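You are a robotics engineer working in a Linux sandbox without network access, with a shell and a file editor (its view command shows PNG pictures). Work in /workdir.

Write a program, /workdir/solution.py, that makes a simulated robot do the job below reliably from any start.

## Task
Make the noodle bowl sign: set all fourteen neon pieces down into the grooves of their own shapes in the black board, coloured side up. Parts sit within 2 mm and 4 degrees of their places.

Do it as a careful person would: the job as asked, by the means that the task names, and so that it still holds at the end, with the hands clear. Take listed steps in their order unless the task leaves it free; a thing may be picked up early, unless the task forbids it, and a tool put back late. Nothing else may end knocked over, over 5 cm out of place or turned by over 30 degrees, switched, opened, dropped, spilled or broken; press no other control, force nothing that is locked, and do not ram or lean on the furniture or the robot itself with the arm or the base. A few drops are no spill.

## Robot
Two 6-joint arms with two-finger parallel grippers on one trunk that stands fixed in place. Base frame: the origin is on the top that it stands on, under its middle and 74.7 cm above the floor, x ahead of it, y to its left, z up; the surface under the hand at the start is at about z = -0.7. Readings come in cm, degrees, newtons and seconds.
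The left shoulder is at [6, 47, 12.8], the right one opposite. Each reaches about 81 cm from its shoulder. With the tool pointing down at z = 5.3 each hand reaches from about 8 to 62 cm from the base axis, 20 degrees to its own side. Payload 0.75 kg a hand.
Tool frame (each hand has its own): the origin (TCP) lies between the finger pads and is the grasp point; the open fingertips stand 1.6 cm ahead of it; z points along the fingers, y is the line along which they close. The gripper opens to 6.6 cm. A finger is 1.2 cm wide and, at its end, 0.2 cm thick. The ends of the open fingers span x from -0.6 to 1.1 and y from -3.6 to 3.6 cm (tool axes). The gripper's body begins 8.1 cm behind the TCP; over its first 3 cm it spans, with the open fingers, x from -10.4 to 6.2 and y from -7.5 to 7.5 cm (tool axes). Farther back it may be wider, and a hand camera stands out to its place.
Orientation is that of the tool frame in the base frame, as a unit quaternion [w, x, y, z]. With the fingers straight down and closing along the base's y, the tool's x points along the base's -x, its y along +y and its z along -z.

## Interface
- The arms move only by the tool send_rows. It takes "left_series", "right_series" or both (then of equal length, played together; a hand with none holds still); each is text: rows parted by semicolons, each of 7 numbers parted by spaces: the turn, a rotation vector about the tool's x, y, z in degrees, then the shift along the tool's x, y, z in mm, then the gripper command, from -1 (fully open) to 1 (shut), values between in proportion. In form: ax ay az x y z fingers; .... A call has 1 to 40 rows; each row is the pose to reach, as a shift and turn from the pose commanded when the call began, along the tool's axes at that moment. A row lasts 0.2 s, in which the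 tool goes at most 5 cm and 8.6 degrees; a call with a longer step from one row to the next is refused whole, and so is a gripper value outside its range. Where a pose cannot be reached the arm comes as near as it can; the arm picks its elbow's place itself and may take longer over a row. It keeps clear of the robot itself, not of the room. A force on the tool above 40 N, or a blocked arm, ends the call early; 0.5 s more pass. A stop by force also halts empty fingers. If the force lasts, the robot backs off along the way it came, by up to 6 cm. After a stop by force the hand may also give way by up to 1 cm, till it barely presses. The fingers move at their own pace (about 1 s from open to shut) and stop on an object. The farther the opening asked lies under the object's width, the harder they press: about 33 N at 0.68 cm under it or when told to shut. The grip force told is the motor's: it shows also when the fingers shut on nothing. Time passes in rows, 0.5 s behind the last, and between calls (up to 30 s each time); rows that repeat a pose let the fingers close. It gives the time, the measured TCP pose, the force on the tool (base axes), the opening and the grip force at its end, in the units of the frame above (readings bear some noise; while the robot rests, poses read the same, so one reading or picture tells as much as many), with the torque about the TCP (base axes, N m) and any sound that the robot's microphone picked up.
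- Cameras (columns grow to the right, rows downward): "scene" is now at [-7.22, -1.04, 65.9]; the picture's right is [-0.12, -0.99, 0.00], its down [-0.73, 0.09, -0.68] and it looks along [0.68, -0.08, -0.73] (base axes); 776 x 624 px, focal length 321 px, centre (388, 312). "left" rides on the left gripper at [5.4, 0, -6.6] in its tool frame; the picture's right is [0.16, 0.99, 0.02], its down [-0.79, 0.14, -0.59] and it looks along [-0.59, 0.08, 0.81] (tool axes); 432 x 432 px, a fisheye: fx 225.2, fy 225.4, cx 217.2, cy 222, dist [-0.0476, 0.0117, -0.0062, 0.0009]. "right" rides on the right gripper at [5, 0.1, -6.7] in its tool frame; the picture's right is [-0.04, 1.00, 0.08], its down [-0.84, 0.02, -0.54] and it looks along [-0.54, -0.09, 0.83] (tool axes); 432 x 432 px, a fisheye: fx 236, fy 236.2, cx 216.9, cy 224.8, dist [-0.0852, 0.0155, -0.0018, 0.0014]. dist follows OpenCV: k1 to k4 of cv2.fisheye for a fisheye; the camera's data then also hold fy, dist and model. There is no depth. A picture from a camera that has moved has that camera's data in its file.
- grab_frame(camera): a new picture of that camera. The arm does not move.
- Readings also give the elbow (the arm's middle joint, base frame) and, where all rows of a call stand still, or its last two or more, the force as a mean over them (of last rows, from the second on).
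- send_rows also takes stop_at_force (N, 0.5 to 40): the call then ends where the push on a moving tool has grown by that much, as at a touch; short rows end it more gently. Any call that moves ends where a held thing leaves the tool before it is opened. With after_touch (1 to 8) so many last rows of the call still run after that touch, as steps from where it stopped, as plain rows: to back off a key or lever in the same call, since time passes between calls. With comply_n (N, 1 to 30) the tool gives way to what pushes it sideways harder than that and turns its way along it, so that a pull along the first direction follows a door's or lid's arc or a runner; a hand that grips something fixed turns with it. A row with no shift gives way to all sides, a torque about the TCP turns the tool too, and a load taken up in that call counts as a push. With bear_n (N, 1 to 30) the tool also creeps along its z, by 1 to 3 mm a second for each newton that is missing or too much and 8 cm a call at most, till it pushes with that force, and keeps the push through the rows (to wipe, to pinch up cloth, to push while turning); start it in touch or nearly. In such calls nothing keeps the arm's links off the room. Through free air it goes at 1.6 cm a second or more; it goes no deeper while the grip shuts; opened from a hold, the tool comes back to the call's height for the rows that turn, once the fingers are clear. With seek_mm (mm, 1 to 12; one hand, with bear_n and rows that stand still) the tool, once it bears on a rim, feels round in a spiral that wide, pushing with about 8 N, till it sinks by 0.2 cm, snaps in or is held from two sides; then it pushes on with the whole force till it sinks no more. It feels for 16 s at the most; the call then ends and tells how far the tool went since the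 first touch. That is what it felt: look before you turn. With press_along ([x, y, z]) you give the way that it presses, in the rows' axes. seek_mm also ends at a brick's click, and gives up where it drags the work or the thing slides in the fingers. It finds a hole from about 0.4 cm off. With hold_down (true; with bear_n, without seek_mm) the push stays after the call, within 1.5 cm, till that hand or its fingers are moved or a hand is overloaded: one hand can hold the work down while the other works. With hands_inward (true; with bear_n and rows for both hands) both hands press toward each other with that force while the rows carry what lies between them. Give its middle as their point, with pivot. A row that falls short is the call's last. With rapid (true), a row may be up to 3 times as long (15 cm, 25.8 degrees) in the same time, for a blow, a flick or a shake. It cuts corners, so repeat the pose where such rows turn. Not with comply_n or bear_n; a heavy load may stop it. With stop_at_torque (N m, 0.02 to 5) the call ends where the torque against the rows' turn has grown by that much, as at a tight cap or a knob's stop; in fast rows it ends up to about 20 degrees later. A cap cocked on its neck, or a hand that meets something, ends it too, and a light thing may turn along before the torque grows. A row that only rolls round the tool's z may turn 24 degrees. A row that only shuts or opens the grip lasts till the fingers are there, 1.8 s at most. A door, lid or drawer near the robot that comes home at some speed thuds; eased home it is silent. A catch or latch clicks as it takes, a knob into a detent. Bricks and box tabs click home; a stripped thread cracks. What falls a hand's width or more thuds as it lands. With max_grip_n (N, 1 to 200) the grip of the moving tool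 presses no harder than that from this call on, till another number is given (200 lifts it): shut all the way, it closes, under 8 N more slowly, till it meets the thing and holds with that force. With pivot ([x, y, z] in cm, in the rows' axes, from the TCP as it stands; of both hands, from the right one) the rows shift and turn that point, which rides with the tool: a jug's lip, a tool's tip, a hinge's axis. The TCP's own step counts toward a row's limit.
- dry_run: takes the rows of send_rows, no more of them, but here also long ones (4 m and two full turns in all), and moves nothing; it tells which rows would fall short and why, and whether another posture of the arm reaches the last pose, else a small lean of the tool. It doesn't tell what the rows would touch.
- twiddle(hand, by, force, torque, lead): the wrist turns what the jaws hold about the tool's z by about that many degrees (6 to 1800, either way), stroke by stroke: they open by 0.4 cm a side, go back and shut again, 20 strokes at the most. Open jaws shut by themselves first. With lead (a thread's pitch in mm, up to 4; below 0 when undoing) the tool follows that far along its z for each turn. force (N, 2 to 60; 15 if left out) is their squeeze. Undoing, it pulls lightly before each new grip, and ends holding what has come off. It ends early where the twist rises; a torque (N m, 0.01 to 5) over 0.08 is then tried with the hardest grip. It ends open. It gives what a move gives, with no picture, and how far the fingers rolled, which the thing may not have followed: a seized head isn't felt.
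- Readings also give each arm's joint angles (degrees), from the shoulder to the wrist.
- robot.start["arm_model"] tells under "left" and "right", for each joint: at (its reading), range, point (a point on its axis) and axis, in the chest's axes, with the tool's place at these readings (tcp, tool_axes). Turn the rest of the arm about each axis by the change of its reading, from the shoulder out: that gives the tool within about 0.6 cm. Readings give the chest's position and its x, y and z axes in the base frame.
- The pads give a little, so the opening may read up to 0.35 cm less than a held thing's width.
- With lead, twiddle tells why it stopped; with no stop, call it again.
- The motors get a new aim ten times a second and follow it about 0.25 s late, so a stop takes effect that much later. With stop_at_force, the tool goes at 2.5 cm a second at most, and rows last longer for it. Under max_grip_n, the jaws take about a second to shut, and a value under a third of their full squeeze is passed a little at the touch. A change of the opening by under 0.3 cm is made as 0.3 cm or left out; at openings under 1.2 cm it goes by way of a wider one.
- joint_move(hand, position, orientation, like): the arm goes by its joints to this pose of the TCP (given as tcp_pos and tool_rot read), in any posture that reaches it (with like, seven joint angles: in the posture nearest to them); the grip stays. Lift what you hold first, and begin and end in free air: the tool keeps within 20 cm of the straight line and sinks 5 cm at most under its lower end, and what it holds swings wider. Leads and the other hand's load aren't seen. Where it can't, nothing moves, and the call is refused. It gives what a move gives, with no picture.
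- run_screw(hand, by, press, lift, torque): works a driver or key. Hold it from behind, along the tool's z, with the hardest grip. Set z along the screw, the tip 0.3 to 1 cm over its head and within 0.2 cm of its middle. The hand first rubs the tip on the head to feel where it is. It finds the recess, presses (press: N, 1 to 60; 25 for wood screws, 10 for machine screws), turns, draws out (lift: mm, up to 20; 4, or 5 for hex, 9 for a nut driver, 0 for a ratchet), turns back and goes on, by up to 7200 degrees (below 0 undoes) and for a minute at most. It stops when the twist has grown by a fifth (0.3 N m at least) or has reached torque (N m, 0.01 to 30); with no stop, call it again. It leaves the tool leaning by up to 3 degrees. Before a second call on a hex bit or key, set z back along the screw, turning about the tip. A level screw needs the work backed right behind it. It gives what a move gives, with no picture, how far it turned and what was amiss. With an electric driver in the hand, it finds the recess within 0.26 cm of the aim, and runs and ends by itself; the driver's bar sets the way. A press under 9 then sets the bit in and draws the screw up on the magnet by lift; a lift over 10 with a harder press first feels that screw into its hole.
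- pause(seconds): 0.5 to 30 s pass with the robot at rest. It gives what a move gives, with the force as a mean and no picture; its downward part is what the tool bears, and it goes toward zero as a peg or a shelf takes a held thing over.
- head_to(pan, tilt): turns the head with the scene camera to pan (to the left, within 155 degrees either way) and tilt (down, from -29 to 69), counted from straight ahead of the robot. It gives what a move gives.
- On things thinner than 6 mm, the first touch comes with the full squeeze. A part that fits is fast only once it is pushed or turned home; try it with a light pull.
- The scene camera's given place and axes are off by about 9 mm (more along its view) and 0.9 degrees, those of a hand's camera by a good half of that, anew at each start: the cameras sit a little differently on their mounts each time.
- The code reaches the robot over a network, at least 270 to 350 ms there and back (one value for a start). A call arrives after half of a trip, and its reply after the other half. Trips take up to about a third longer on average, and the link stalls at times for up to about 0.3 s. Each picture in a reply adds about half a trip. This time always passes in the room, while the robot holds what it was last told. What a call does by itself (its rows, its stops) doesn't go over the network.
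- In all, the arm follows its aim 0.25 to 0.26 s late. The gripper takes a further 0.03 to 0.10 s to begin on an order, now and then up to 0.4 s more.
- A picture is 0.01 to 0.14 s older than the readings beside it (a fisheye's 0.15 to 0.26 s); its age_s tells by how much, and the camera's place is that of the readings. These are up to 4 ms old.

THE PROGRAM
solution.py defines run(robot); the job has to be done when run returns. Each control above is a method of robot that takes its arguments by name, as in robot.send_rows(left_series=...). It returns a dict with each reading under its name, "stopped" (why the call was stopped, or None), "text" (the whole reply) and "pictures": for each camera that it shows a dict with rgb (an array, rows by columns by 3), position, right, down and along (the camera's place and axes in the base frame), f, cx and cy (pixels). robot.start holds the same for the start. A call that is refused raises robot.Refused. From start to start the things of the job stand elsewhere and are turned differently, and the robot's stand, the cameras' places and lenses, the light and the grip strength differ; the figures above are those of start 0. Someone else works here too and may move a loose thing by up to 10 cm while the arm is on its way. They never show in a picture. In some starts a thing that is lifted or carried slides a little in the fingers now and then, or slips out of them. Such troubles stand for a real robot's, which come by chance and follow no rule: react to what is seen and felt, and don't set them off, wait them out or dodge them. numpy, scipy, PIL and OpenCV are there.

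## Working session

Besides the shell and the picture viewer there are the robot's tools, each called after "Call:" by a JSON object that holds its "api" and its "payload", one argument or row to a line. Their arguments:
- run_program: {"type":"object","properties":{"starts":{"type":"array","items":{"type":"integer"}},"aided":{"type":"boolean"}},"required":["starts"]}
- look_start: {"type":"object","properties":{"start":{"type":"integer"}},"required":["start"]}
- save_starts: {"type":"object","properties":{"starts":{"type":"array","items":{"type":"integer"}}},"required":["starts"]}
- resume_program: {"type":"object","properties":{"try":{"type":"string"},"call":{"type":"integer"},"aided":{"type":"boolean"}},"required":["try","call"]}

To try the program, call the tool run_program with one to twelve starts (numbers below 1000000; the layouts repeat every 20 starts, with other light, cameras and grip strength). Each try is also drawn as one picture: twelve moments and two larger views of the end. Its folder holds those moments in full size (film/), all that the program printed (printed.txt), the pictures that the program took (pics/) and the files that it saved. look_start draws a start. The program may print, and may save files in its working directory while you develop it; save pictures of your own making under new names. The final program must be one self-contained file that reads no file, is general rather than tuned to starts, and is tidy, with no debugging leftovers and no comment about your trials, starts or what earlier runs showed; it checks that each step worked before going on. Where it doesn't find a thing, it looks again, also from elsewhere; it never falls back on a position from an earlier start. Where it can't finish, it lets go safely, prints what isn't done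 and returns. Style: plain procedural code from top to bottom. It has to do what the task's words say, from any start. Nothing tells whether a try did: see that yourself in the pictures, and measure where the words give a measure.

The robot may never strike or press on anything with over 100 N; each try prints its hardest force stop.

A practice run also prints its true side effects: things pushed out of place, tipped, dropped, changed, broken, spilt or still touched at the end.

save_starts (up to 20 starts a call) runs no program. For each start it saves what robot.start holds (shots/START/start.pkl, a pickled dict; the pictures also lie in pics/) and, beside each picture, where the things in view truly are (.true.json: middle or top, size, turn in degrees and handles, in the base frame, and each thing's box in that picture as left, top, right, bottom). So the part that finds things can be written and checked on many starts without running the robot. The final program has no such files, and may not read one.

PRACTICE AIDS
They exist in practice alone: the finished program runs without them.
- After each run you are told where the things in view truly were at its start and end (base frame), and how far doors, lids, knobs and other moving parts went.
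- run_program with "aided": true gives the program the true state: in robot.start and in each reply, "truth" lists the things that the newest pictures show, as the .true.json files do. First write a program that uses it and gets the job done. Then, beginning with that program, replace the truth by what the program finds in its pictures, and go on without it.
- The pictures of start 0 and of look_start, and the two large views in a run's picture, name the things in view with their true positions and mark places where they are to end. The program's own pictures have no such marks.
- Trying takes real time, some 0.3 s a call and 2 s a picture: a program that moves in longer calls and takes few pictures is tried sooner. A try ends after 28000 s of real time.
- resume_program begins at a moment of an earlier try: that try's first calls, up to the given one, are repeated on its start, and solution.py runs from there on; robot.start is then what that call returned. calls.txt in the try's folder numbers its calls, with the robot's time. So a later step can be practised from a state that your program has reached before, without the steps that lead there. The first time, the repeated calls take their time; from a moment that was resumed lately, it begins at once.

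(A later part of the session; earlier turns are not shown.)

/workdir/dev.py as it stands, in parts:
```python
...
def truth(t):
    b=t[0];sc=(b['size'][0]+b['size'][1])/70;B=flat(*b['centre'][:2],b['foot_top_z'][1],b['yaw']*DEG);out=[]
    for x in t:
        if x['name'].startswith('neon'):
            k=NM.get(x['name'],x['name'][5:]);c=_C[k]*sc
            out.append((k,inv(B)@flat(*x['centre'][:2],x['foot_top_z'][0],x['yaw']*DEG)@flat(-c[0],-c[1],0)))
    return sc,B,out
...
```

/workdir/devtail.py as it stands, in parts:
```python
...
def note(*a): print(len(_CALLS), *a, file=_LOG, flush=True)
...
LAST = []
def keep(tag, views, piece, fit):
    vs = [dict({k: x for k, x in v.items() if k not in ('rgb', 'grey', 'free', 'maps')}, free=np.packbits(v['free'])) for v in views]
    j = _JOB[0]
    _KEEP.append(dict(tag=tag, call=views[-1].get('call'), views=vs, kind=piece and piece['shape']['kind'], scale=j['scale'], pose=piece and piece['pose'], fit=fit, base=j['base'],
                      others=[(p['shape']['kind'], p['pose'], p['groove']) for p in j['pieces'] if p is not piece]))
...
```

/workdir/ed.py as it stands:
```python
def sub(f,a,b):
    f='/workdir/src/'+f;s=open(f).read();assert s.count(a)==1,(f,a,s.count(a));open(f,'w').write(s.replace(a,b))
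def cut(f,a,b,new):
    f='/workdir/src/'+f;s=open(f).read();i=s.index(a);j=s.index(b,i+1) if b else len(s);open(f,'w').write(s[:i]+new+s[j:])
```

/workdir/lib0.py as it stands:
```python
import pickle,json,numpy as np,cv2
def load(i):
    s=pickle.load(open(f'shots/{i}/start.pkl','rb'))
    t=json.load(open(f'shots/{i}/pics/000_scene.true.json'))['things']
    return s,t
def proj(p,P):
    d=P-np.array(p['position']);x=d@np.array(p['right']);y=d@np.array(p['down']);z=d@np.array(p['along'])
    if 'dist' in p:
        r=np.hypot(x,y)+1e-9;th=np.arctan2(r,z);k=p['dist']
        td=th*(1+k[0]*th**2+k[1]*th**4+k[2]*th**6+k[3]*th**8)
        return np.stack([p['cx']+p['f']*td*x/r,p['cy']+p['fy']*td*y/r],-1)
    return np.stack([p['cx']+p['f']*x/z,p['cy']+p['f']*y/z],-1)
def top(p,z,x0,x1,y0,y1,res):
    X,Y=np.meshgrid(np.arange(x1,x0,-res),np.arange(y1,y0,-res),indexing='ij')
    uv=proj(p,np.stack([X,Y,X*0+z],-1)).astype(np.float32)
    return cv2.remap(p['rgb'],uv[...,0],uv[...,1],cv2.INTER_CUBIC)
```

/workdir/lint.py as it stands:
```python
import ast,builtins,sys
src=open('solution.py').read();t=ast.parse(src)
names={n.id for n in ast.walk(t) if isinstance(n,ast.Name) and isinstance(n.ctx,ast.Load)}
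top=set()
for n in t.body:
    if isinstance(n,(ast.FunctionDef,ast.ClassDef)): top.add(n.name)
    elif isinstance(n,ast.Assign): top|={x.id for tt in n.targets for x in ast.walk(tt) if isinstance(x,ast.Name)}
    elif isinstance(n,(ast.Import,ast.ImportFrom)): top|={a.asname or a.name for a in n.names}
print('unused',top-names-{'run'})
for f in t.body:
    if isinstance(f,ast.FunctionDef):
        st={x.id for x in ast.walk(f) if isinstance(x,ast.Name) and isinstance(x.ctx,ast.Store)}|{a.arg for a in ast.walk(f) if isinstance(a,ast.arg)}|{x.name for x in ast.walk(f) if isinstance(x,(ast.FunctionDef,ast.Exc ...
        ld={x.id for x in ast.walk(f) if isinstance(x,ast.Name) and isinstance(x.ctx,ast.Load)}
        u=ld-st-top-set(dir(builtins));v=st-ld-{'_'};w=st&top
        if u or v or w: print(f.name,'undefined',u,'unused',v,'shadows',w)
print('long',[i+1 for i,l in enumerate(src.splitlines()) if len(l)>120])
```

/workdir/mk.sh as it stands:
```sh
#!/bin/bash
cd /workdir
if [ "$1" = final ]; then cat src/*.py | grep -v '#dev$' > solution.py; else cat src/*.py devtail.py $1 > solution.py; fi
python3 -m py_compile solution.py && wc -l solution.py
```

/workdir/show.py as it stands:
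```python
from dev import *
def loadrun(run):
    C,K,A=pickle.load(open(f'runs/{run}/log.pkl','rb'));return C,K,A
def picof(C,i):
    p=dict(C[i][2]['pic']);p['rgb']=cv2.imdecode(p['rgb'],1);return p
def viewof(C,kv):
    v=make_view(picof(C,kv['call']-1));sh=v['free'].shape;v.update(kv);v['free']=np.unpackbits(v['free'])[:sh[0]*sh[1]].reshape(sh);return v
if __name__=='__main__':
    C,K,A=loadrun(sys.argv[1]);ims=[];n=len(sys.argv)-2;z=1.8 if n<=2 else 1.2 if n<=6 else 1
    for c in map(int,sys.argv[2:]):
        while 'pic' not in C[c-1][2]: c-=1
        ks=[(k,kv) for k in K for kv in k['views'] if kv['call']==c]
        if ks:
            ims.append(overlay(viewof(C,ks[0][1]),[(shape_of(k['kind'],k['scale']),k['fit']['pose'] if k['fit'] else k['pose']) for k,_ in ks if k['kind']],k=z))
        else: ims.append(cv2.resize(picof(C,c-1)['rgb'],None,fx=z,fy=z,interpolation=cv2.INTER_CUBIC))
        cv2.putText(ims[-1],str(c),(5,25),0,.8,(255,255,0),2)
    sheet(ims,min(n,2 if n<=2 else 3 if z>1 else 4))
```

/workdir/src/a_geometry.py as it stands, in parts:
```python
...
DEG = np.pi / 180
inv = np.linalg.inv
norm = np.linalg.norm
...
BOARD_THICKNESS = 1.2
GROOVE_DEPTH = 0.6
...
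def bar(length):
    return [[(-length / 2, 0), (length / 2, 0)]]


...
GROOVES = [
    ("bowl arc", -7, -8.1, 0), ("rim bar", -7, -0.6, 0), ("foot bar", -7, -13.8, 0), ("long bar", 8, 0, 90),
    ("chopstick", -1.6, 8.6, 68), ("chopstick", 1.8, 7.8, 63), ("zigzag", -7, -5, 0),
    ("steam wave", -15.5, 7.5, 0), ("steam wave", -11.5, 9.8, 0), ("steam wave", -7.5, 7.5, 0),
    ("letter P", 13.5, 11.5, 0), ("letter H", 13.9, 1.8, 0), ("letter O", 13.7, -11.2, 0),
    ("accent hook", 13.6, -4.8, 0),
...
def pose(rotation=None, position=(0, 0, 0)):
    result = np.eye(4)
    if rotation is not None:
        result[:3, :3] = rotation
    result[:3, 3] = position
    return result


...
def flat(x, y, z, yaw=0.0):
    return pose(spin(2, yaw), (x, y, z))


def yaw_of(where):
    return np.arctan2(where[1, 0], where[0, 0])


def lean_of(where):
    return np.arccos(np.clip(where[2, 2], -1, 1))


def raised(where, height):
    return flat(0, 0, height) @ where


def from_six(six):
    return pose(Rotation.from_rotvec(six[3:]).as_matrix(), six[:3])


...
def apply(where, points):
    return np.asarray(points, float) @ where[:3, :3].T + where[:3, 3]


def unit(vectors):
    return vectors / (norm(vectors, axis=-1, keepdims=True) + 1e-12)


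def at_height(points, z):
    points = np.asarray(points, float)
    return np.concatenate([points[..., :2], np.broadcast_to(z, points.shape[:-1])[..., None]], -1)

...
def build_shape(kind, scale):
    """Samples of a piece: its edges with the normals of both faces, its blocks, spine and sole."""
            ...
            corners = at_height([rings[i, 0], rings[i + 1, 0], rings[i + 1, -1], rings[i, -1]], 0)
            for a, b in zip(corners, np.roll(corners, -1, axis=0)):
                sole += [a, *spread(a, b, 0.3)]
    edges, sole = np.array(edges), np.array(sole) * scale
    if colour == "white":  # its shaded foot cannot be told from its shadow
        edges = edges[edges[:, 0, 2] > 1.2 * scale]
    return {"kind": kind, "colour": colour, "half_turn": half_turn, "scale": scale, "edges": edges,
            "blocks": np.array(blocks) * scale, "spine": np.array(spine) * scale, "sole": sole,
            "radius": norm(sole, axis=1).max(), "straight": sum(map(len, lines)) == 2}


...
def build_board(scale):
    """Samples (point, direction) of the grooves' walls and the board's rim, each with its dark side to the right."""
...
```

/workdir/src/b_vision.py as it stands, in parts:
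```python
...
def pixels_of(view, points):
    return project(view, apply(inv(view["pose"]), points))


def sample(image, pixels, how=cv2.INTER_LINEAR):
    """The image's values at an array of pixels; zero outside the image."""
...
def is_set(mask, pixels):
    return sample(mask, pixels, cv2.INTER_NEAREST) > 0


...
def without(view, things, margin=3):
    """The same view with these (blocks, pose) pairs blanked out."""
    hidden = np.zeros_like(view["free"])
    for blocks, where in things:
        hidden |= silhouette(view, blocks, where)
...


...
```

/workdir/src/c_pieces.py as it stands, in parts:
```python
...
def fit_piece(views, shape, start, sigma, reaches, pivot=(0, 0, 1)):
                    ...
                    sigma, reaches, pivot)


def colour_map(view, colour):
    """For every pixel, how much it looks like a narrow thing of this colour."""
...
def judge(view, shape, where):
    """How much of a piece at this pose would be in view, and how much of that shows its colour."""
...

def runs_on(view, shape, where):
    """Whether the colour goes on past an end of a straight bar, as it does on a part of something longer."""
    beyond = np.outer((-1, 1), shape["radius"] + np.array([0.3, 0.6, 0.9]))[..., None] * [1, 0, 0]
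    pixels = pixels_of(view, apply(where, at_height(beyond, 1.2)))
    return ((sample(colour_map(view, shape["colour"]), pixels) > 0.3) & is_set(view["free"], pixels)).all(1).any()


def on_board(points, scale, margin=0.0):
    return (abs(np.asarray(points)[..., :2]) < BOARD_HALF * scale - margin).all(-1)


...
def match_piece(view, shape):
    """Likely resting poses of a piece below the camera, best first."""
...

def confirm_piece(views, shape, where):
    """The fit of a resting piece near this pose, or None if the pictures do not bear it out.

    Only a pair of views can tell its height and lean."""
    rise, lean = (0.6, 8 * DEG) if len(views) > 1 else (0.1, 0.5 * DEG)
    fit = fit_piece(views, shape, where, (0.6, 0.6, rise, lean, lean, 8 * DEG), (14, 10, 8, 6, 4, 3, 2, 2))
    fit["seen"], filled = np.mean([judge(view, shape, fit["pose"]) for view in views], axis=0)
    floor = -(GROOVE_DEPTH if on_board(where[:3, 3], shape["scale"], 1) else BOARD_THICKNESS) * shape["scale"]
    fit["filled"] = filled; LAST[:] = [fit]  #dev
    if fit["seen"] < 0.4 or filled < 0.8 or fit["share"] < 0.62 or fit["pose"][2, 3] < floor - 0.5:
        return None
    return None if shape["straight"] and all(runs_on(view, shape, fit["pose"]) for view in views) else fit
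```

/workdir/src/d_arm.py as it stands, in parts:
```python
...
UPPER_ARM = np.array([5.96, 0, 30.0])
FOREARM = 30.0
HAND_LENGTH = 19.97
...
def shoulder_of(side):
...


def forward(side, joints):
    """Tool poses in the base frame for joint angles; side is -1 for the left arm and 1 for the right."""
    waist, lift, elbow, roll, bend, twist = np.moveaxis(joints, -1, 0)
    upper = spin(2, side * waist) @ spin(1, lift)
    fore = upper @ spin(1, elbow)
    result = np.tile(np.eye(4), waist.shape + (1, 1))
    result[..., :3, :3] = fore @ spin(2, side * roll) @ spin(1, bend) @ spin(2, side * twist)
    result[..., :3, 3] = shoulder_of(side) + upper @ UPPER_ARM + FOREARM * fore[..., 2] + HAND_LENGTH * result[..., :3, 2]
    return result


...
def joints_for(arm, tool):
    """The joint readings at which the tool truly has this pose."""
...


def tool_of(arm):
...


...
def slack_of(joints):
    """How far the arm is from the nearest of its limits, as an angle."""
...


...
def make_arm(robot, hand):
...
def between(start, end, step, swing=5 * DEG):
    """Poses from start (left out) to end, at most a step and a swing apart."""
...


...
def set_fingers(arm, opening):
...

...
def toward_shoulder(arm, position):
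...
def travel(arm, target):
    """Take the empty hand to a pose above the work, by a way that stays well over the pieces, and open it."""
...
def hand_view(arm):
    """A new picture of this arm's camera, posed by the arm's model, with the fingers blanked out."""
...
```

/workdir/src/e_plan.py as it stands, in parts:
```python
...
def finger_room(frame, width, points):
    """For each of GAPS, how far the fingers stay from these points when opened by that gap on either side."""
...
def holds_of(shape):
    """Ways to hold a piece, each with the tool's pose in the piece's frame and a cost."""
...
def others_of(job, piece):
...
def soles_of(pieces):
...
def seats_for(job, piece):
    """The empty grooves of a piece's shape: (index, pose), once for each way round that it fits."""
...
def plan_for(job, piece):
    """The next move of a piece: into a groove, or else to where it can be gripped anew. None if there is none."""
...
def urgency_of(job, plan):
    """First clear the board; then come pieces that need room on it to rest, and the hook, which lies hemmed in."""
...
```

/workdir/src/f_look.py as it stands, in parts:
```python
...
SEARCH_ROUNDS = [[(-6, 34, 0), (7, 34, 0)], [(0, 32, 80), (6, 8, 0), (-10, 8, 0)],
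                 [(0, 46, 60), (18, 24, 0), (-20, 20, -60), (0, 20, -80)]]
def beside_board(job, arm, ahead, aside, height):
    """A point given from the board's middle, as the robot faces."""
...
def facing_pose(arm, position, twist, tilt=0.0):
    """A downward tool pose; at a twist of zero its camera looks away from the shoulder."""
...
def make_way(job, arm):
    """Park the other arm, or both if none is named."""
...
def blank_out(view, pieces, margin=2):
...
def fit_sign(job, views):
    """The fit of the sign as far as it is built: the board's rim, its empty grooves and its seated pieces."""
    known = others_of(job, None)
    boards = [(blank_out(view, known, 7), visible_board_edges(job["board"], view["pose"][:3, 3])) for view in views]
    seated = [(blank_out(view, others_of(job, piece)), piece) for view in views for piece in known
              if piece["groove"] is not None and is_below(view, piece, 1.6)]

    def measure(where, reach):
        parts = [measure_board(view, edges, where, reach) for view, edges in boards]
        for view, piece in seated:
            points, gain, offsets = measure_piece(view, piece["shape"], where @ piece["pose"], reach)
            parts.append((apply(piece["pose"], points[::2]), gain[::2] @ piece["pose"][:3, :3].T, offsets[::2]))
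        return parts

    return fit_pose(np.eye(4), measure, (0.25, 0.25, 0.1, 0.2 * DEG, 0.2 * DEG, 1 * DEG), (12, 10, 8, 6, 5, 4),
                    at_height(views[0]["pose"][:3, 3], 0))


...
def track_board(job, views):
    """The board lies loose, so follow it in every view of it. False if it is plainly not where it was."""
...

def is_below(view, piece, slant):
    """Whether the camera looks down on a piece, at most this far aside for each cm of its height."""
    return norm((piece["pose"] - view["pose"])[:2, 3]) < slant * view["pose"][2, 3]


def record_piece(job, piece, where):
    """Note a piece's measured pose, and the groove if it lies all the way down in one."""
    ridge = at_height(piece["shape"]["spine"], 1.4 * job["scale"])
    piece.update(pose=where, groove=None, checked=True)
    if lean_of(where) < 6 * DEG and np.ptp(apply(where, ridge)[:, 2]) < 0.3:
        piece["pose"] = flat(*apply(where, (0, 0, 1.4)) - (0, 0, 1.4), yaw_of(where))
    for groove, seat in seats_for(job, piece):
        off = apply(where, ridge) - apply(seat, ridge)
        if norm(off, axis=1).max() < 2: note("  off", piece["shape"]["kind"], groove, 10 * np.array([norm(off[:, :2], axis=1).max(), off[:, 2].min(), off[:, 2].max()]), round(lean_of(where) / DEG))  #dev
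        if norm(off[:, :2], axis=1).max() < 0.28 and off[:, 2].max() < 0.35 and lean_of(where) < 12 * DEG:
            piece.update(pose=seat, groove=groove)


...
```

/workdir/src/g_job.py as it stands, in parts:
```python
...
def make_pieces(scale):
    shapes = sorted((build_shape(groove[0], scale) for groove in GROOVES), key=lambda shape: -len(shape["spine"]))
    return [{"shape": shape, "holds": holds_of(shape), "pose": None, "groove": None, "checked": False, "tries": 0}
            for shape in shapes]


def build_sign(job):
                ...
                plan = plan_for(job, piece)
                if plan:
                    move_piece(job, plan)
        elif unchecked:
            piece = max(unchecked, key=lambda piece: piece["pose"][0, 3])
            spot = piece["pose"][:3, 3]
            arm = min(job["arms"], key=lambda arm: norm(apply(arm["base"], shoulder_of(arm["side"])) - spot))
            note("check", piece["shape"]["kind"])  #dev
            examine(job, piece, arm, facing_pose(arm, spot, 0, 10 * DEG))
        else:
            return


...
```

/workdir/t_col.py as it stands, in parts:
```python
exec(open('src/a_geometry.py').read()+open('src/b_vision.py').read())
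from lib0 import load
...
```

View /workdir/start0/pics/000_scene.png

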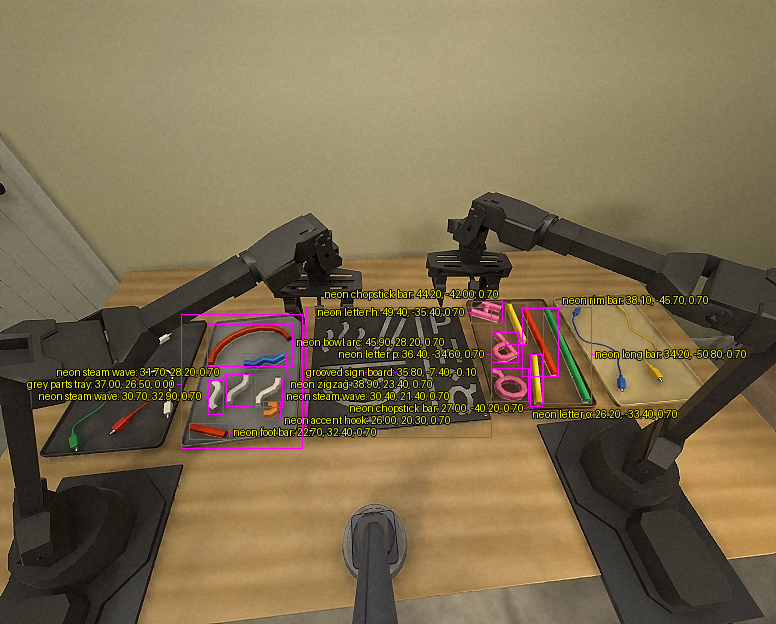

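```bash
cd /workdir && python3 show.py 009_start5 49 51 53 55 483 485; grep -h -B12 "held thing left" runs/00*/notes.txt | grep -E "=====|held thing" | cut -c1-110; for r in runs/009*; do grep -E "=====|shut" $r/notes.txt | paste - - | awk '{for(i=1;i<=NF;i++) if($i=="lean" && $(i+1)>=8) print}' | cut -c1-170; done
```

```text
432 ===== letter P right 10 1.6 tilt 0
443 STOPPED send_rows stopped in row 5 (right hand): the held thing left the tool; the commanded pose is now t
443 ===== letter P right 10 1.6 tilt 0
455 STOPPED send_rows stopped in row 5 (right hand): the held thing left the tool; the commanded pose is now t
444 ===== letter O right 12 1.6 tilt 0
455 STOPPED send_rows stopped in row 1 (right hand): the held thing left the tool; the commanded pose is now t
84 ===== letter P left 10 2.4 tilt -12
98 STOPPED send_rows stopped in row 6 (left hand): the held thing left the tool; the commanded pose is now the
500 ===== chopstick right 4 1.6 tilt -12
513 STOPPED send_rows stopped in row 4 (right hand): the held thing left the tool; the commanded pose is now t
219 ===== steam wave right 8 2.6 tilt 35
244 STOPPED send_rows stopped in row 24 (right hand): the held thing left the tool; the commanded pose is now 
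239 ===== letter O right 12 1.6 tilt 0 lean 0 [ 30.4 -17.9  -0.6]
250 STOPPED send_rows stopped in row 18 (right hand): the held thing left the tool; the commanded pose is now 
65 ===== letter P right None 4.1 tilt 0 lean 0 [  5.5 -32.8  -0.7]
91 ===== letter P left 10 2.3 tilt -12 lean 0 [-12.9   2.1   0.2]
102 STOPPED send_rows stopped in row 8 (left hand): the held thing left the tool; the commanded pose is now th
151 ===== long bar right 3 0.5 tilt 0 lean 8 [44.6 -8.0 -0.7]	161 shut 1.04 [-1.8  0.5 -2.1 -0.0 -0.6  0.3]
211 ===== rim bar right 1 1.3 tilt 24 lean 8 [40.3 -5.8 -0.7]	220 shut 1.04 [ 0.1 -0.2  0.5  0.1  0.1  0.2]
320 ===== chopstick right 4 5.2 tilt 30 lean 13 [36.0 -0.0 -0.6]	329 shut 1.0 [ 0.3  1.0 -0.0 -0.3 -0.2  0.0]
493 shut 1.04 [ 1.0 -2.0  0.6  0.5  0.2 -0.2]	520 ===== long bar right 3 1.1 tilt 12 lean 8 [13.4 42.2 -0.5]
377 ===== long bar right 3 0.5 tilt 0 lean 8 [-2.8 41.5 -0.6]	386 shut 1.21 [-0.9  1.0 -1.5  0.1  0.0 -0.2]
411 ===== long bar left 3 0.5 tilt 0 lean 9 [ 8.3  0.4 -0.3]	420 shut 1.21 [-0.8 -0.2 -0.3 -0.1 -0.3  0.3]
305 ===== long bar right 3 0.8 tilt 0 lean 9 [ 9.8 41.2 -0.5]	312 shut 1.18 [ 0.2 -0.7 -0.3  0.2  0.2  0.3]
```

View /workdir/v/m.png

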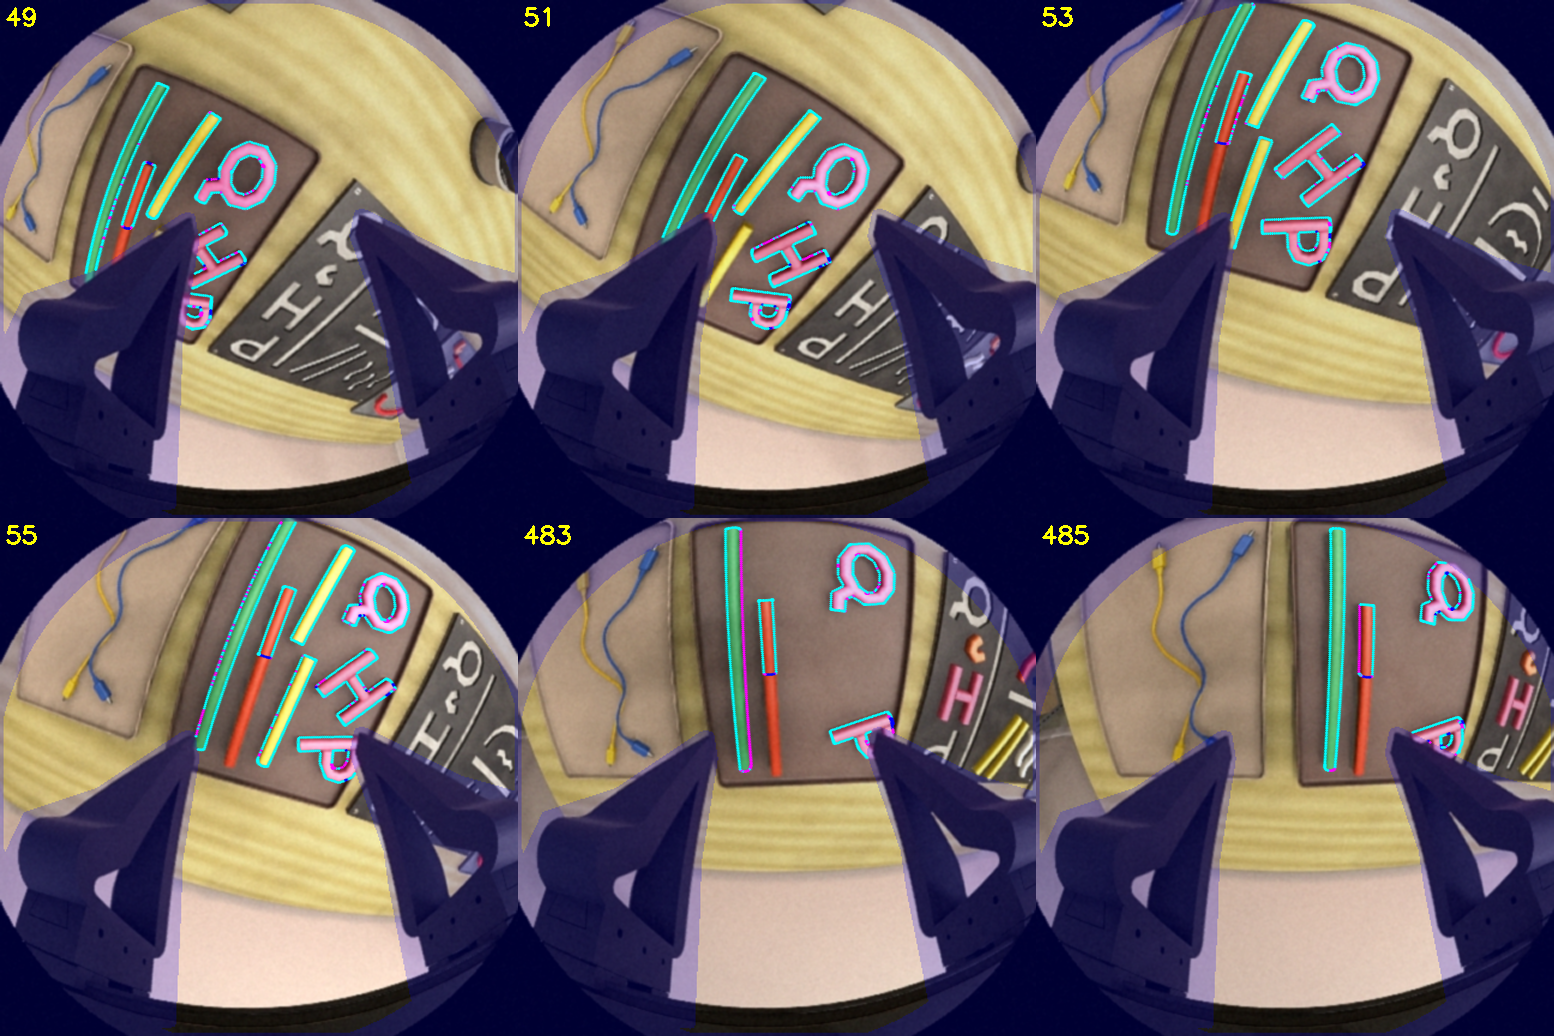

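```bash
cd /workdir && cp -r src src_v2 && python3 - <<'E'
from ed import *
cut('c_pieces.py','def runs_on(','def on_board(','''def ending_of(views, shape, where):
    """1 if a straight bar is seen to stop at both ends, -1 if its colour runs on past one, 0 if one is hidden."""
    if not shape["straight"]:
        return 1
    beyond = np.outer((-1, 1), shape["radius"] + np.array([0.3, 0.6, 0.9]))[..., None] * [1, 0, 0]
    stops = runs = np.zeros(2, bool)
    for view in views:
        pixels = pixels_of(view, apply(where, at_height(beyond, 1.2)))
        free, coloured = is_set(view["free"], pixels), sample(colour_map(view, shape["colour"]), pixels) > 0.3
        stops, runs = stops | (free & ~coloured).any(1), runs | (free & coloured).all(1)
    return np.where(stops, 1, -1 * runs).min()


''')
cut('c_pieces.py','def confirm_piece(',None,'''def confirm_piece(views, shape, where):
    """The fit of a resting piece near this pose, or None if the pictures do not bear it out.

    Only a pair of views can tell its height and lean, and a narrow piece's roll does not show at all."""
    rise, leans = (0.6, np.where(shape["span"][::-1] > 1.7, 8, 0.5)) if len(views) > 1 else (0.1, np.full(2, 0.5))
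    fit = fit_piece(views, shape, where, (0.6, 0.6, rise, *leans * DEG, 8 * DEG), (14, 10, 8, 6, 4, 3, 2, 2))
    fit["seen"], filled = np.mean([judge(view, shape, fit["pose"]) for view in views], axis=0)
    fit["ending"] = ending_of(views, shape, fit["pose"])
    floor = -(GROOVE_DEPTH if on_board(where[:3, 3], shape["scale"], 1) else BOARD_THICKNESS) * shape["scale"]
    fit["filled"] = filled; LAST[:] = [fit]  #dev
    shows = fit["seen"] > 0.4 and filled > 0.75 and fit["share"] > 0.62 and fit["ending"] >= 0
    return fit if shows and fit["pose"][2, 3] > floor - 0.5 else None

''')
sub('a_geometry.py','''            "radius": norm(sole, axis=1).max(), "straight": sum(map(len, lines)) == 2}''','''            "radius": norm(sole, axis=1).max(), "span": np.ptp(spine, axis=0)[:2],
            "straight": sum(map(len, lines)) == 2}''')
sub('d_arm.py','''    result[..., :3, 3] = shoulder_of(side) + upper @ UPPER_ARM + FOREARM * fore[..., 2] + HAND_LENGTH * result[..., :3, 2]
''','''    wrist = shoulder_of(side) + upper @ UPPER_ARM + FOREARM * fore[..., 2]
    result[..., :3, 3] = wrist + HAND_LENGTH * result[..., :3, 2]
''')
sub('a_geometry.py','''def from_six(six):''','''def swung(where, pivot, turn):
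    """A pose turned about a point by a rotation vector."""
    return from_six([*pivot, *turn]) @ inv(pose(position=pivot)) @ where


def from_six(six):''')
cut('f_look.py','def record_piece(',None,'''def seat_under(job, piece, where):
    """(groove, seat) if a piece at this pose lies all the way down in a groove, else (None, None)."""
    ridge = at_height(piece["shape"]["spine"], 1.4 * job["scale"])
    for groove, seat in seats_for(job, piece):
        off = apply(where, ridge) - apply(seat, ridge)
        if norm(off, axis=1).max() < 2: note("  off", piece["shape"]["kind"], groove, 10 * np.array([norm(off[:, :2], axis=1).max(), off[:, 2].min(), off[:, 2].max()]), round(lean_of(where) / DEG))  #dev
        if norm(off[:, :2], axis=1).max() < 0.3 and off[:, 2].max() < 0.4:
            return groove, seat
    return None, None


def record_piece(job, piece, where):
    """Note a piece's measured pose; a slight lean is put down to the measuring."""
    groove, seat = seat_under(job, piece, where)
    if lean_of(where) < 6 * DEG and np.ptp(apply(where, piece["shape"]["spine"])[:, 2]) < 0.3:
        where = flat(*apply(where, (0, 0, 1.4)) - (0, 0, 1.4), yaw_of(where))
    piece.update(pose=where if groove is None else seat, groove=groove, checked=True, doubted=False)


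def find_piece(job, views, shape):
    """The best fit of a piece anywhere in a pair of views, or None.

    An empty groove is not taken for a white piece, nor the end of a half hidden rim bar for the foot bar."""
    searched = without(views[0], [(job["board"]["blocks"], np.eye(4))], 1) if shape["colour"] == "white" else views[0]
    fits = filter(None, (confirm_piece(views, shape, where) for where in match_piece(searched, shape)))
    sure = [fit for fit in fits
            if fit["seen"] > 0.75 and fit["share"] > 0.7 and (fit["ending"] > 0 or shape["kind"] != "foot bar")]
    return max(sure, key=lambda fit: fit["share"] * fit["seen"], default=None)


def update_piece(job, piece, views, aimed):
    """Measure a piece anew if it should show in this pair of views; search them for it if it is not there.

    Views that were not aimed at it can only bear out what is known, or cast doubt on it."""
    shape, fit = piece["shape"], None
    views = [blank_out(view, others_of(job, piece)) for view in views]
    if piece["pose"] is not None:
        seen, filled = zip(*(judge(view, shape, piece["pose"]) for view in views))
        if min(seen) < 0.6 or not any(is_below(view, piece, 0.9) for view in views):
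            return
        fit = confirm_piece(views, shape, piece["pose"])
        keep("piece", views, piece, LAST[0])  #dev
        if aimed: note("aimed")  #dev
        if not fit: note("UNCONFIRMED", shape["kind"], piece["groove"], aimed, np.array(seen), np.array(filled), round(LAST[0]["share"], 2), LAST[0]["ending"], round(LAST[0]["pose"][2, 3], 1))  #dev
        there = max(filled) > 0.75 and ending_of(views, shape, piece["pose"]) >= 0
        if not aimed and (there or piece["groove"] is not None):
            piece["doubted"] |= not fit or seat_under(job, piece, fit["pose"])[0] != piece["groove"]
            piece["checked"] |= not piece["doubted"]
            return
    old = fit  #dev
    fit = fit or find_piece(job, views, shape)
    if fit and not old: note("found", shape["kind"], round(fit["share"], 2), fit["pose"][:3, 3], round(lean_of(fit["pose"]) / DEG)); keep("found", views, piece, fit)  #dev
    if fit:
        record_piece(job, piece, fit["pose"])
    elif not aimed:
        piece.update(pose=None, groove=None)


def view_pair(arm, tool):
    """This tool pose swung to either side about the spot below it, and leaning as far as the arm's reach needs."""
    spot = at_height(tool[:3, 3], 0)
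    pair = np.array([swung(tool, spot, way * 14 * DEG * unit(at_height(tool[:3, 0], 0))) for way in (-1, 1)])
    axis = np.cross((0, 0, 1), toward_shoulder(arm, spot))
    pairs = np.array([swung(pair, spot, lean * DEG * axis) for lean in sorted(range(-30, 41, 2), key=abs)])
    return pairs[np.minimum(slack_of(joints_for(arm, pairs)).min(1), 0).argmax()]


def look(job, arm, tool, wanted=None):
    """Take a picture from either side of this tool pose and bring all that they show up to date."""
    make_way(job, arm)
    views = []
    for side in view_pair(arm, tool):
        if not travel(arm, side):
            return
        views.append(hand_view(arm))
    if on_board(tool[:3, 3], job["scale"]):
        track_board(job, views)
    keep("look", views, None, None)  #dev
    for piece in sorted(job["pieces"], key=lambda piece: piece is not wanted):
        update_piece(job, piece, views, piece is wanted)


def pose_over(arm, piece, height):
    """A downward tool pose over the middle of a piece, turned along its length."""
    spot = at_height(apply(piece["pose"], piece["shape"]["spine"].mean(0)), height)
    length, inward = piece["pose"][:, piece["shape"]["span"].argmax()], toward_shoulder(arm, spot)
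    twist = np.arctan2(length[1], length[0]) - np.arctan2(inward[1], inward[0])
    return facing_pose(arm, spot, (twist + np.pi / 2) % np.pi - np.pi / 2, 10 * DEG)


def examine(job, piece, arm, tool):
    """Look at a piece from above, first with the tool turned like this one, then from higher up.
    Tells whether it was seen; if not, it counts as missing."""
    radius = piece["shape"]["radius"]
    piece["checked"] = False
    for spot in (pose(tool[:3, :3], pose_over(arm, piece, 6 + radius)[:3, 3]), pose_over(arm, piece, 15 + radius / 2)):
        look(job, arm, spot, piece)
        if piece["checked"]:
            return True
    note("LOST", piece["shape"]["kind"])  #dev
    piece.update(pose=None, groove=None)
    return False


def search(job):
    """Look over the trays, the board and around them, till no piece is missing."""
    for spots in SEARCH_ROUNDS:
        for arm in sorted(job["arms"], key=lambda arm: arm["parked"]):
            for ahead, aside, twist in spots:
                if len(others_of(job, None)) == len(GROOVES):
                    return
                look(job, arm, facing_pose(arm, beside_board(job, arm, ahead, aside, 20), twist * DEG, 8 * DEG))

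''')
sub('g_job.py','''    return [{"shape": shape, "holds": holds_of(shape), "pose": None, "groove": None, "checked": False, "tries": 0}
            for shape in shapes]''','''    return [{"shape": shape, "holds": holds_of(shape), "pose": None, "groove": None, "checked": False,
             "doubted": False, "tries": 0} for shape in shapes]''')
sub('g_job.py','examine(job, piece, arm, facing_pose(arm, spot, 0, 10 * DEG))','examine(job, piece, arm, pose_over(arm, piece, 0))')
E
./mk.sh final && python3 lint.py; cat t_plan.py
```

```text
1412 solution.py
unused set()
long []
from dev import *
class R: pass
rng=np.random.default_rng(0)
for i in range(20):
    s,t=load(i);sc,B,P=truth(t);rb=R();rb.start=s
    arms=[make_arm(rb,h) for h in('left','right')]
    for a in arms: a['base']=inv(B);a['model'][9:11]=rng.normal(0,3,2)*DEG
    job=dict(arms=arms,scale=sc,board=build_board(sc),base=inv(B),pieces=[dict(shape=build_shape(k,sc),pose=T,groove=None) for k,T in P])
    for p in job['pieces']: p['holds']=holds_of(p['shape'])
    t0=time.time();o=[]
    for p in sorted(job['pieces'],key=lambda p:len(p['shape']['spine'])):
        for k in range(2):
            pl=plan_for(job,p)
            if not pl: o.append(p['shape']['kind']+' NONE');break
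            h=pl['hold'];tilt=np.arcsin(h['tool'][2,0])/DEG
            room=np.minimum(h['room'],finger_room(p['pose']@h['frame'],h['width'],obstacles_for(job,p))).max()
            sl=slack_of(joints_for(pl['arm'],pl['goal']@h['tool']))/DEG
            if pl['groove'] is None or abs(tilt)>13 or room<.4 or sl<10: o.append('%s %s c%.1f t%.0f r%.2f s%.0f off%.1f%s'%(p['shape']['kind'],pl['arm']['hand'][0],pl['cost'],tilt,room,sl,norm(h['frame'][:3,3]-p['shape']['spine'].mean(0)),' RELAY'*(pl['groove'] is None)))
            p['pose']=pl['goal'];p['groove']=pl['groove']
            if pl['groove'] is not None: break
    print(i,len(P),'%.0fs'%(time.time()-t0),' | '.join(o))
for k in KINDS:
    H=holds_of(build_shape(k,1))[::2*len(TILTS)]
    if len(H)<16: print(k,[(*np.round(h['frame'][:2,3],1).tolist(),round(float(h['room'].max()),2)) for h in H])
sh=build_shape('accent hook',1)
for a in (28,33,38,45):
    p=apply(inv(flat(-.08,-.03,0,a*DEG)),sh['sole']);p=p[abs(p[:,0])<.7];print(a,p[p[:,1].argmax()],p[p[:,1].argmin()])
```

```bash
cd /workdir && python3 - <<'E'
from ed import *
cut('f_look.py','def find_piece(','def view_pair(','''def find_piece(job, piece, views):
    """The best fit of a piece anywhere in a pair of views, even across known pieces, or None.

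    An empty groove is not taken for a white piece, nor the end of a half hidden rim bar for the foot bar."""
    shape, clear = piece["shape"], [blank_out(view, others_of(job, piece)) for view in views]
    searched = without(clear[0], [(job["board"]["blocks"], np.eye(4))], 1) if shape["colour"] == "white" else clear[0]
    sure = []
    for fit in filter(None, (confirm_piece(clear, shape, where) for where in match_piece(searched, shape))):
        whole = np.mean([judge(view, shape, fit["pose"]) for view in views], axis=0).min() > 0.75
        if whole and fit["share"] > 0.7 and (fit["ending"] > 0 or shape["kind"] != "foot bar"):
            sure.append(fit)
    return max(sure, key=lambda fit: fit["share"] * fit["seen"], default=None)


def update_piece(job, piece, views, aimed):
    """Measure a piece anew if it should show in this pair of views; search them for it if it is not there.

    Views that were not aimed at it can only bear out what is known, or cast doubt on it."""
    shape, where, fit = piece["shape"], piece["pose"], None
    if where is not None:
        if min(judge(view, shape, where)[0] for view in views) < 0.6 or not is_below(views, piece, 0.9):
            return
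        clear = [blank_out(view, others_of(job, piece)) for view in views]
        fit = confirm_piece(clear, shape, where)
        there = max(judge(view, shape, where)[1] for view in clear) > 0.75 and ending_of(clear, shape, where) >= 0
        keep("piece", clear, piece, LAST[0])  #dev
        if aimed: note("aimed")  #dev
        if not fit: note("UNCONFIRMED", shape["kind"], piece["groove"], aimed, there, np.array([LAST[0][k] for k in ("seen", "filled", "ending")]), round(LAST[0]["share"], 2), round(LAST[0]["pose"][2, 3], 1))  #dev
        if not aimed and (there or piece["groove"] is not None):
            piece["doubted"] |= not fit or seat_under(job, piece, fit["pose"])[0] != piece["groove"]
            piece["checked"] |= not piece["doubted"]
            return
    old = fit  #dev
    fit = fit or find_piece(job, piece, views)
    if fit and not old: note("found", shape["kind"], round(fit["share"], 2), fit["pose"][:3, 3], round(lean_of(fit["pose"]) / DEG)); keep("found", views, piece, fit)  #dev
    if fit:
        record_piece(job, piece, fit["pose"])
    elif not aimed:
        piece.update(pose=None, groove=None)


''')
cut('f_look.py','def is_below(','def seat_under(','''def is_below(views, piece, slant):
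    """Whether one of the cameras looks down on a piece, at most this far aside for each cm of its height."""
    return any(norm((piece["pose"] - view["pose"])[:2, 3]) < slant * view["pose"][2, 3] for view in views)


''')
sub('f_look.py','is_below(view, piece, 1.6)','is_below([view], piece, 1.6)')
E
cat > t_plan.py <<'E'
from dev import *
class R: pass
def one(i):
    rng=np.random.default_rng(i)
    s,t=load(i);sc,B,P=truth(t);rb=R();rb.start=s
    arms=[make_arm(rb,h) for h in('left','right')]
    for a in arms: a['base']=inv(B);a['model'][9:11]=rng.normal(0,3,2)*DEG
    job=dict(arms=arms,scale=sc,board=build_board(sc),base=inv(B),pieces=[dict(shape=build_shape(k,sc),pose=T,groove=None) for k,T in P])
    for p in job['pieces']: p['holds']=holds_of(p['shape'])
    t0=time.time();o=[];rel=0
    for _ in range(40):
        plans=[plan_for(job,p) for p in job['pieces'] if p['groove'] is None]
        pl=min(filter(None,plans),key=lambda pl:urgency_of(job,pl),default=None)
        if not pl: break
        p=pl['piece'];h=pl['hold'];tilt=np.arcsin(h['taking'][2,0])/DEG;roll=np.arcsin(h['taking'][2,1])/DEG
        room=np.minimum(h['room'],finger_room(p['pose']@h['frame'],h['width'],soles_of(others_of(job,p)))).max()
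        rel+=pl['groove'] is None
        vs=min(slack_of(joints_for(pl['arm'],view_pair(pl['arm'],pose((T@h['holding'])[:3,:3],at_height(apply(T,p['shape']['spine'].mean(0)),6+p['shape']['radius']))))).min() for T in (p['pose'],pl['goal']))/DEG
        if pl['cost']>(6+3*(pl['groove'] is None)) or abs(roll)>3 or room<.35 or vs<0: o.append('%s %s c%.1f t%.0f/%.0f r%.2f v%.0f%s'%(p['shape']['kind'],pl['arm']['hand'][0],pl['cost'],tilt,roll,room,vs,' RELAY'*(pl['groove'] is None)))
        p['pose']=pl['goal'];p['groove']=pl['groove']
        for a in arms: a['parked']=a is not pl['arm']
    return ' '.join(map(str,(i,len(P),'%.0fs'%(time.time()-t0),'relays',rel,'LEFT',[p['shape']['kind'] for p in job['pieces'] if p['groove'] is None],' | '.join(o))))
from multiprocessing import Pool
with Pool(2) as p:
    for l in p.imap(one,range(int(sys.argv[1]),int(sys.argv[2]))): print(l,flush=True)
E
OMP_NUM_THREADS=1 timeout 550 python3 t_plan.py 0 40
```

```text
0 14 1s relays 0 LEFT [] 
1 14 1s relays 1 LEFT [] 
2 14 7s relays 4 LEFT [] accent hook r c2.5 t35/0 r0.65 v-0 | long bar r c6.5 t35/0 r0.65 v1
3 14 4s relays 2 LEFT [] 
4 14 1s relays 1 LEFT [] 
5 14 4s relays 2 LEFT [] accent hook l c5.1 t0/18 r0.55 v0
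6 14 1s relays 0 LEFT [] steam wave l c2.5 t35/0 r0.56 v-5
7 14 4s relays 3 LEFT [] 
8 14 1s relays 0 LEFT [] 
9 14 1s relays 0 LEFT [] accent hook l c0.8 t12/0 r0.65 v-1
10 14 1s relays 1 LEFT [] 
11 14 1s relays 1 LEFT [] steam wave l c2.7 t35/0 r0.63 v-1
12 14 1s relays 0 LEFT [] 
13 14 2s relays 1 LEFT [] letter O r c1.7 t0/0 r0.50 v-1
14 14 1s relays 0 LEFT [] steam wave l c2.7 t35/0 r0.53 v-3
15 14 1s relays 0 LEFT [] 
16 14 1s relays 1 LEFT [] 
17 14 1s relays 1 LEFT [] 
18 14 5s relays 2 LEFT [] chopstick l c2.2 t35/0 r0.65 v-2
19 14 1s relays 0 LEFT [] 
20 14 1s relays 0 LEFT [] 
21 14 1s relays 1 LEFT [] 
22 14 8s relays 4 LEFT [] accent hook r c2.5 t35/0 r0.65 v-2 | long bar r c6.2 t35/0 r0.65 v0
23 14 5s relays 2 LEFT [] chopstick l c2.6 t35/0 r0.65 v-3
24 14 1s relays 1 LEFT [] 
25 14 4s relays 2 LEFT [] accent hook l c4.4 t0/18 r0.55 v0
26 14 1s relays 0 LEFT [] 
27 14 4s relays 3 LEFT [] 
28 14 1s relays 0 LEFT [] 
29 14 1s relays 0 LEFT [] accent hook l c0.8 t12/0 r0.65 v-1
30 14 1s relays 1 LEFT [] 
31 14 1s relays 1 LEFT [] 
32 14 1s relays 0 LEFT [] 
33 14 2s relays 1 LEFT [] letter O r c1.7 t0/0 r0.50 v-1 | steam wave l c2.1 t35/0 r0.60 v-1
34 14 1s relays 0 LEFT [] steam wave l c2.7 t35/0 r0.53 v-3
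35 14 1s relays 0 LEFT [] 
36 14 1s relays 1 LEFT [] 
37 14 1s relays 1 LEFT [] 
38 14 5s relays 2 LEFT [] chopstick l c2.2 t35/0 r0.65 v-2
39 14 1s relays 0 LEFT [] 
```

```bash
cd /workdir && cat > x_drop.py <<'E'


_rng = None; _carry = carry; _fly = fly
def carry(plan, goal):
    global fly, _rng
    p = plan['piece']
    if _rng is None: _rng = np.random.default_rng(int(abs(p['pose'][0, 3]) * 1e4))
    if p.get('dropped') or _rng.random() > (0.9 if p['shape']['straight'] else 0.45): 
        p['dropped'] = True
        return _carry(plan, goal)
    p['dropped'] = True
    def fly(arm, path):
        n = int(_rng.integers(4, len(path)))
        note('FORCED DROP', p['shape']['kind'], n, len(path))
        path = list(path[:n]) + [raised(path[n - 1], -0.5)] * 4
        _fly(arm, path, [0] * (n - 1) + [plan['hold']['width'] + 0.5] * 5)
        set_fingers(arm, plan['hold']['width'] + 0.5)
        _fly(arm, between(tool_of(arm), raised(tool_of(arm), 2.5), 1))
        set_fingers(arm, 0)
        return False
    r = _carry(plan, goal); fly = _fly
    return r
E
./mk.sh x_drop.py
```

```text
1505 solution.py
```

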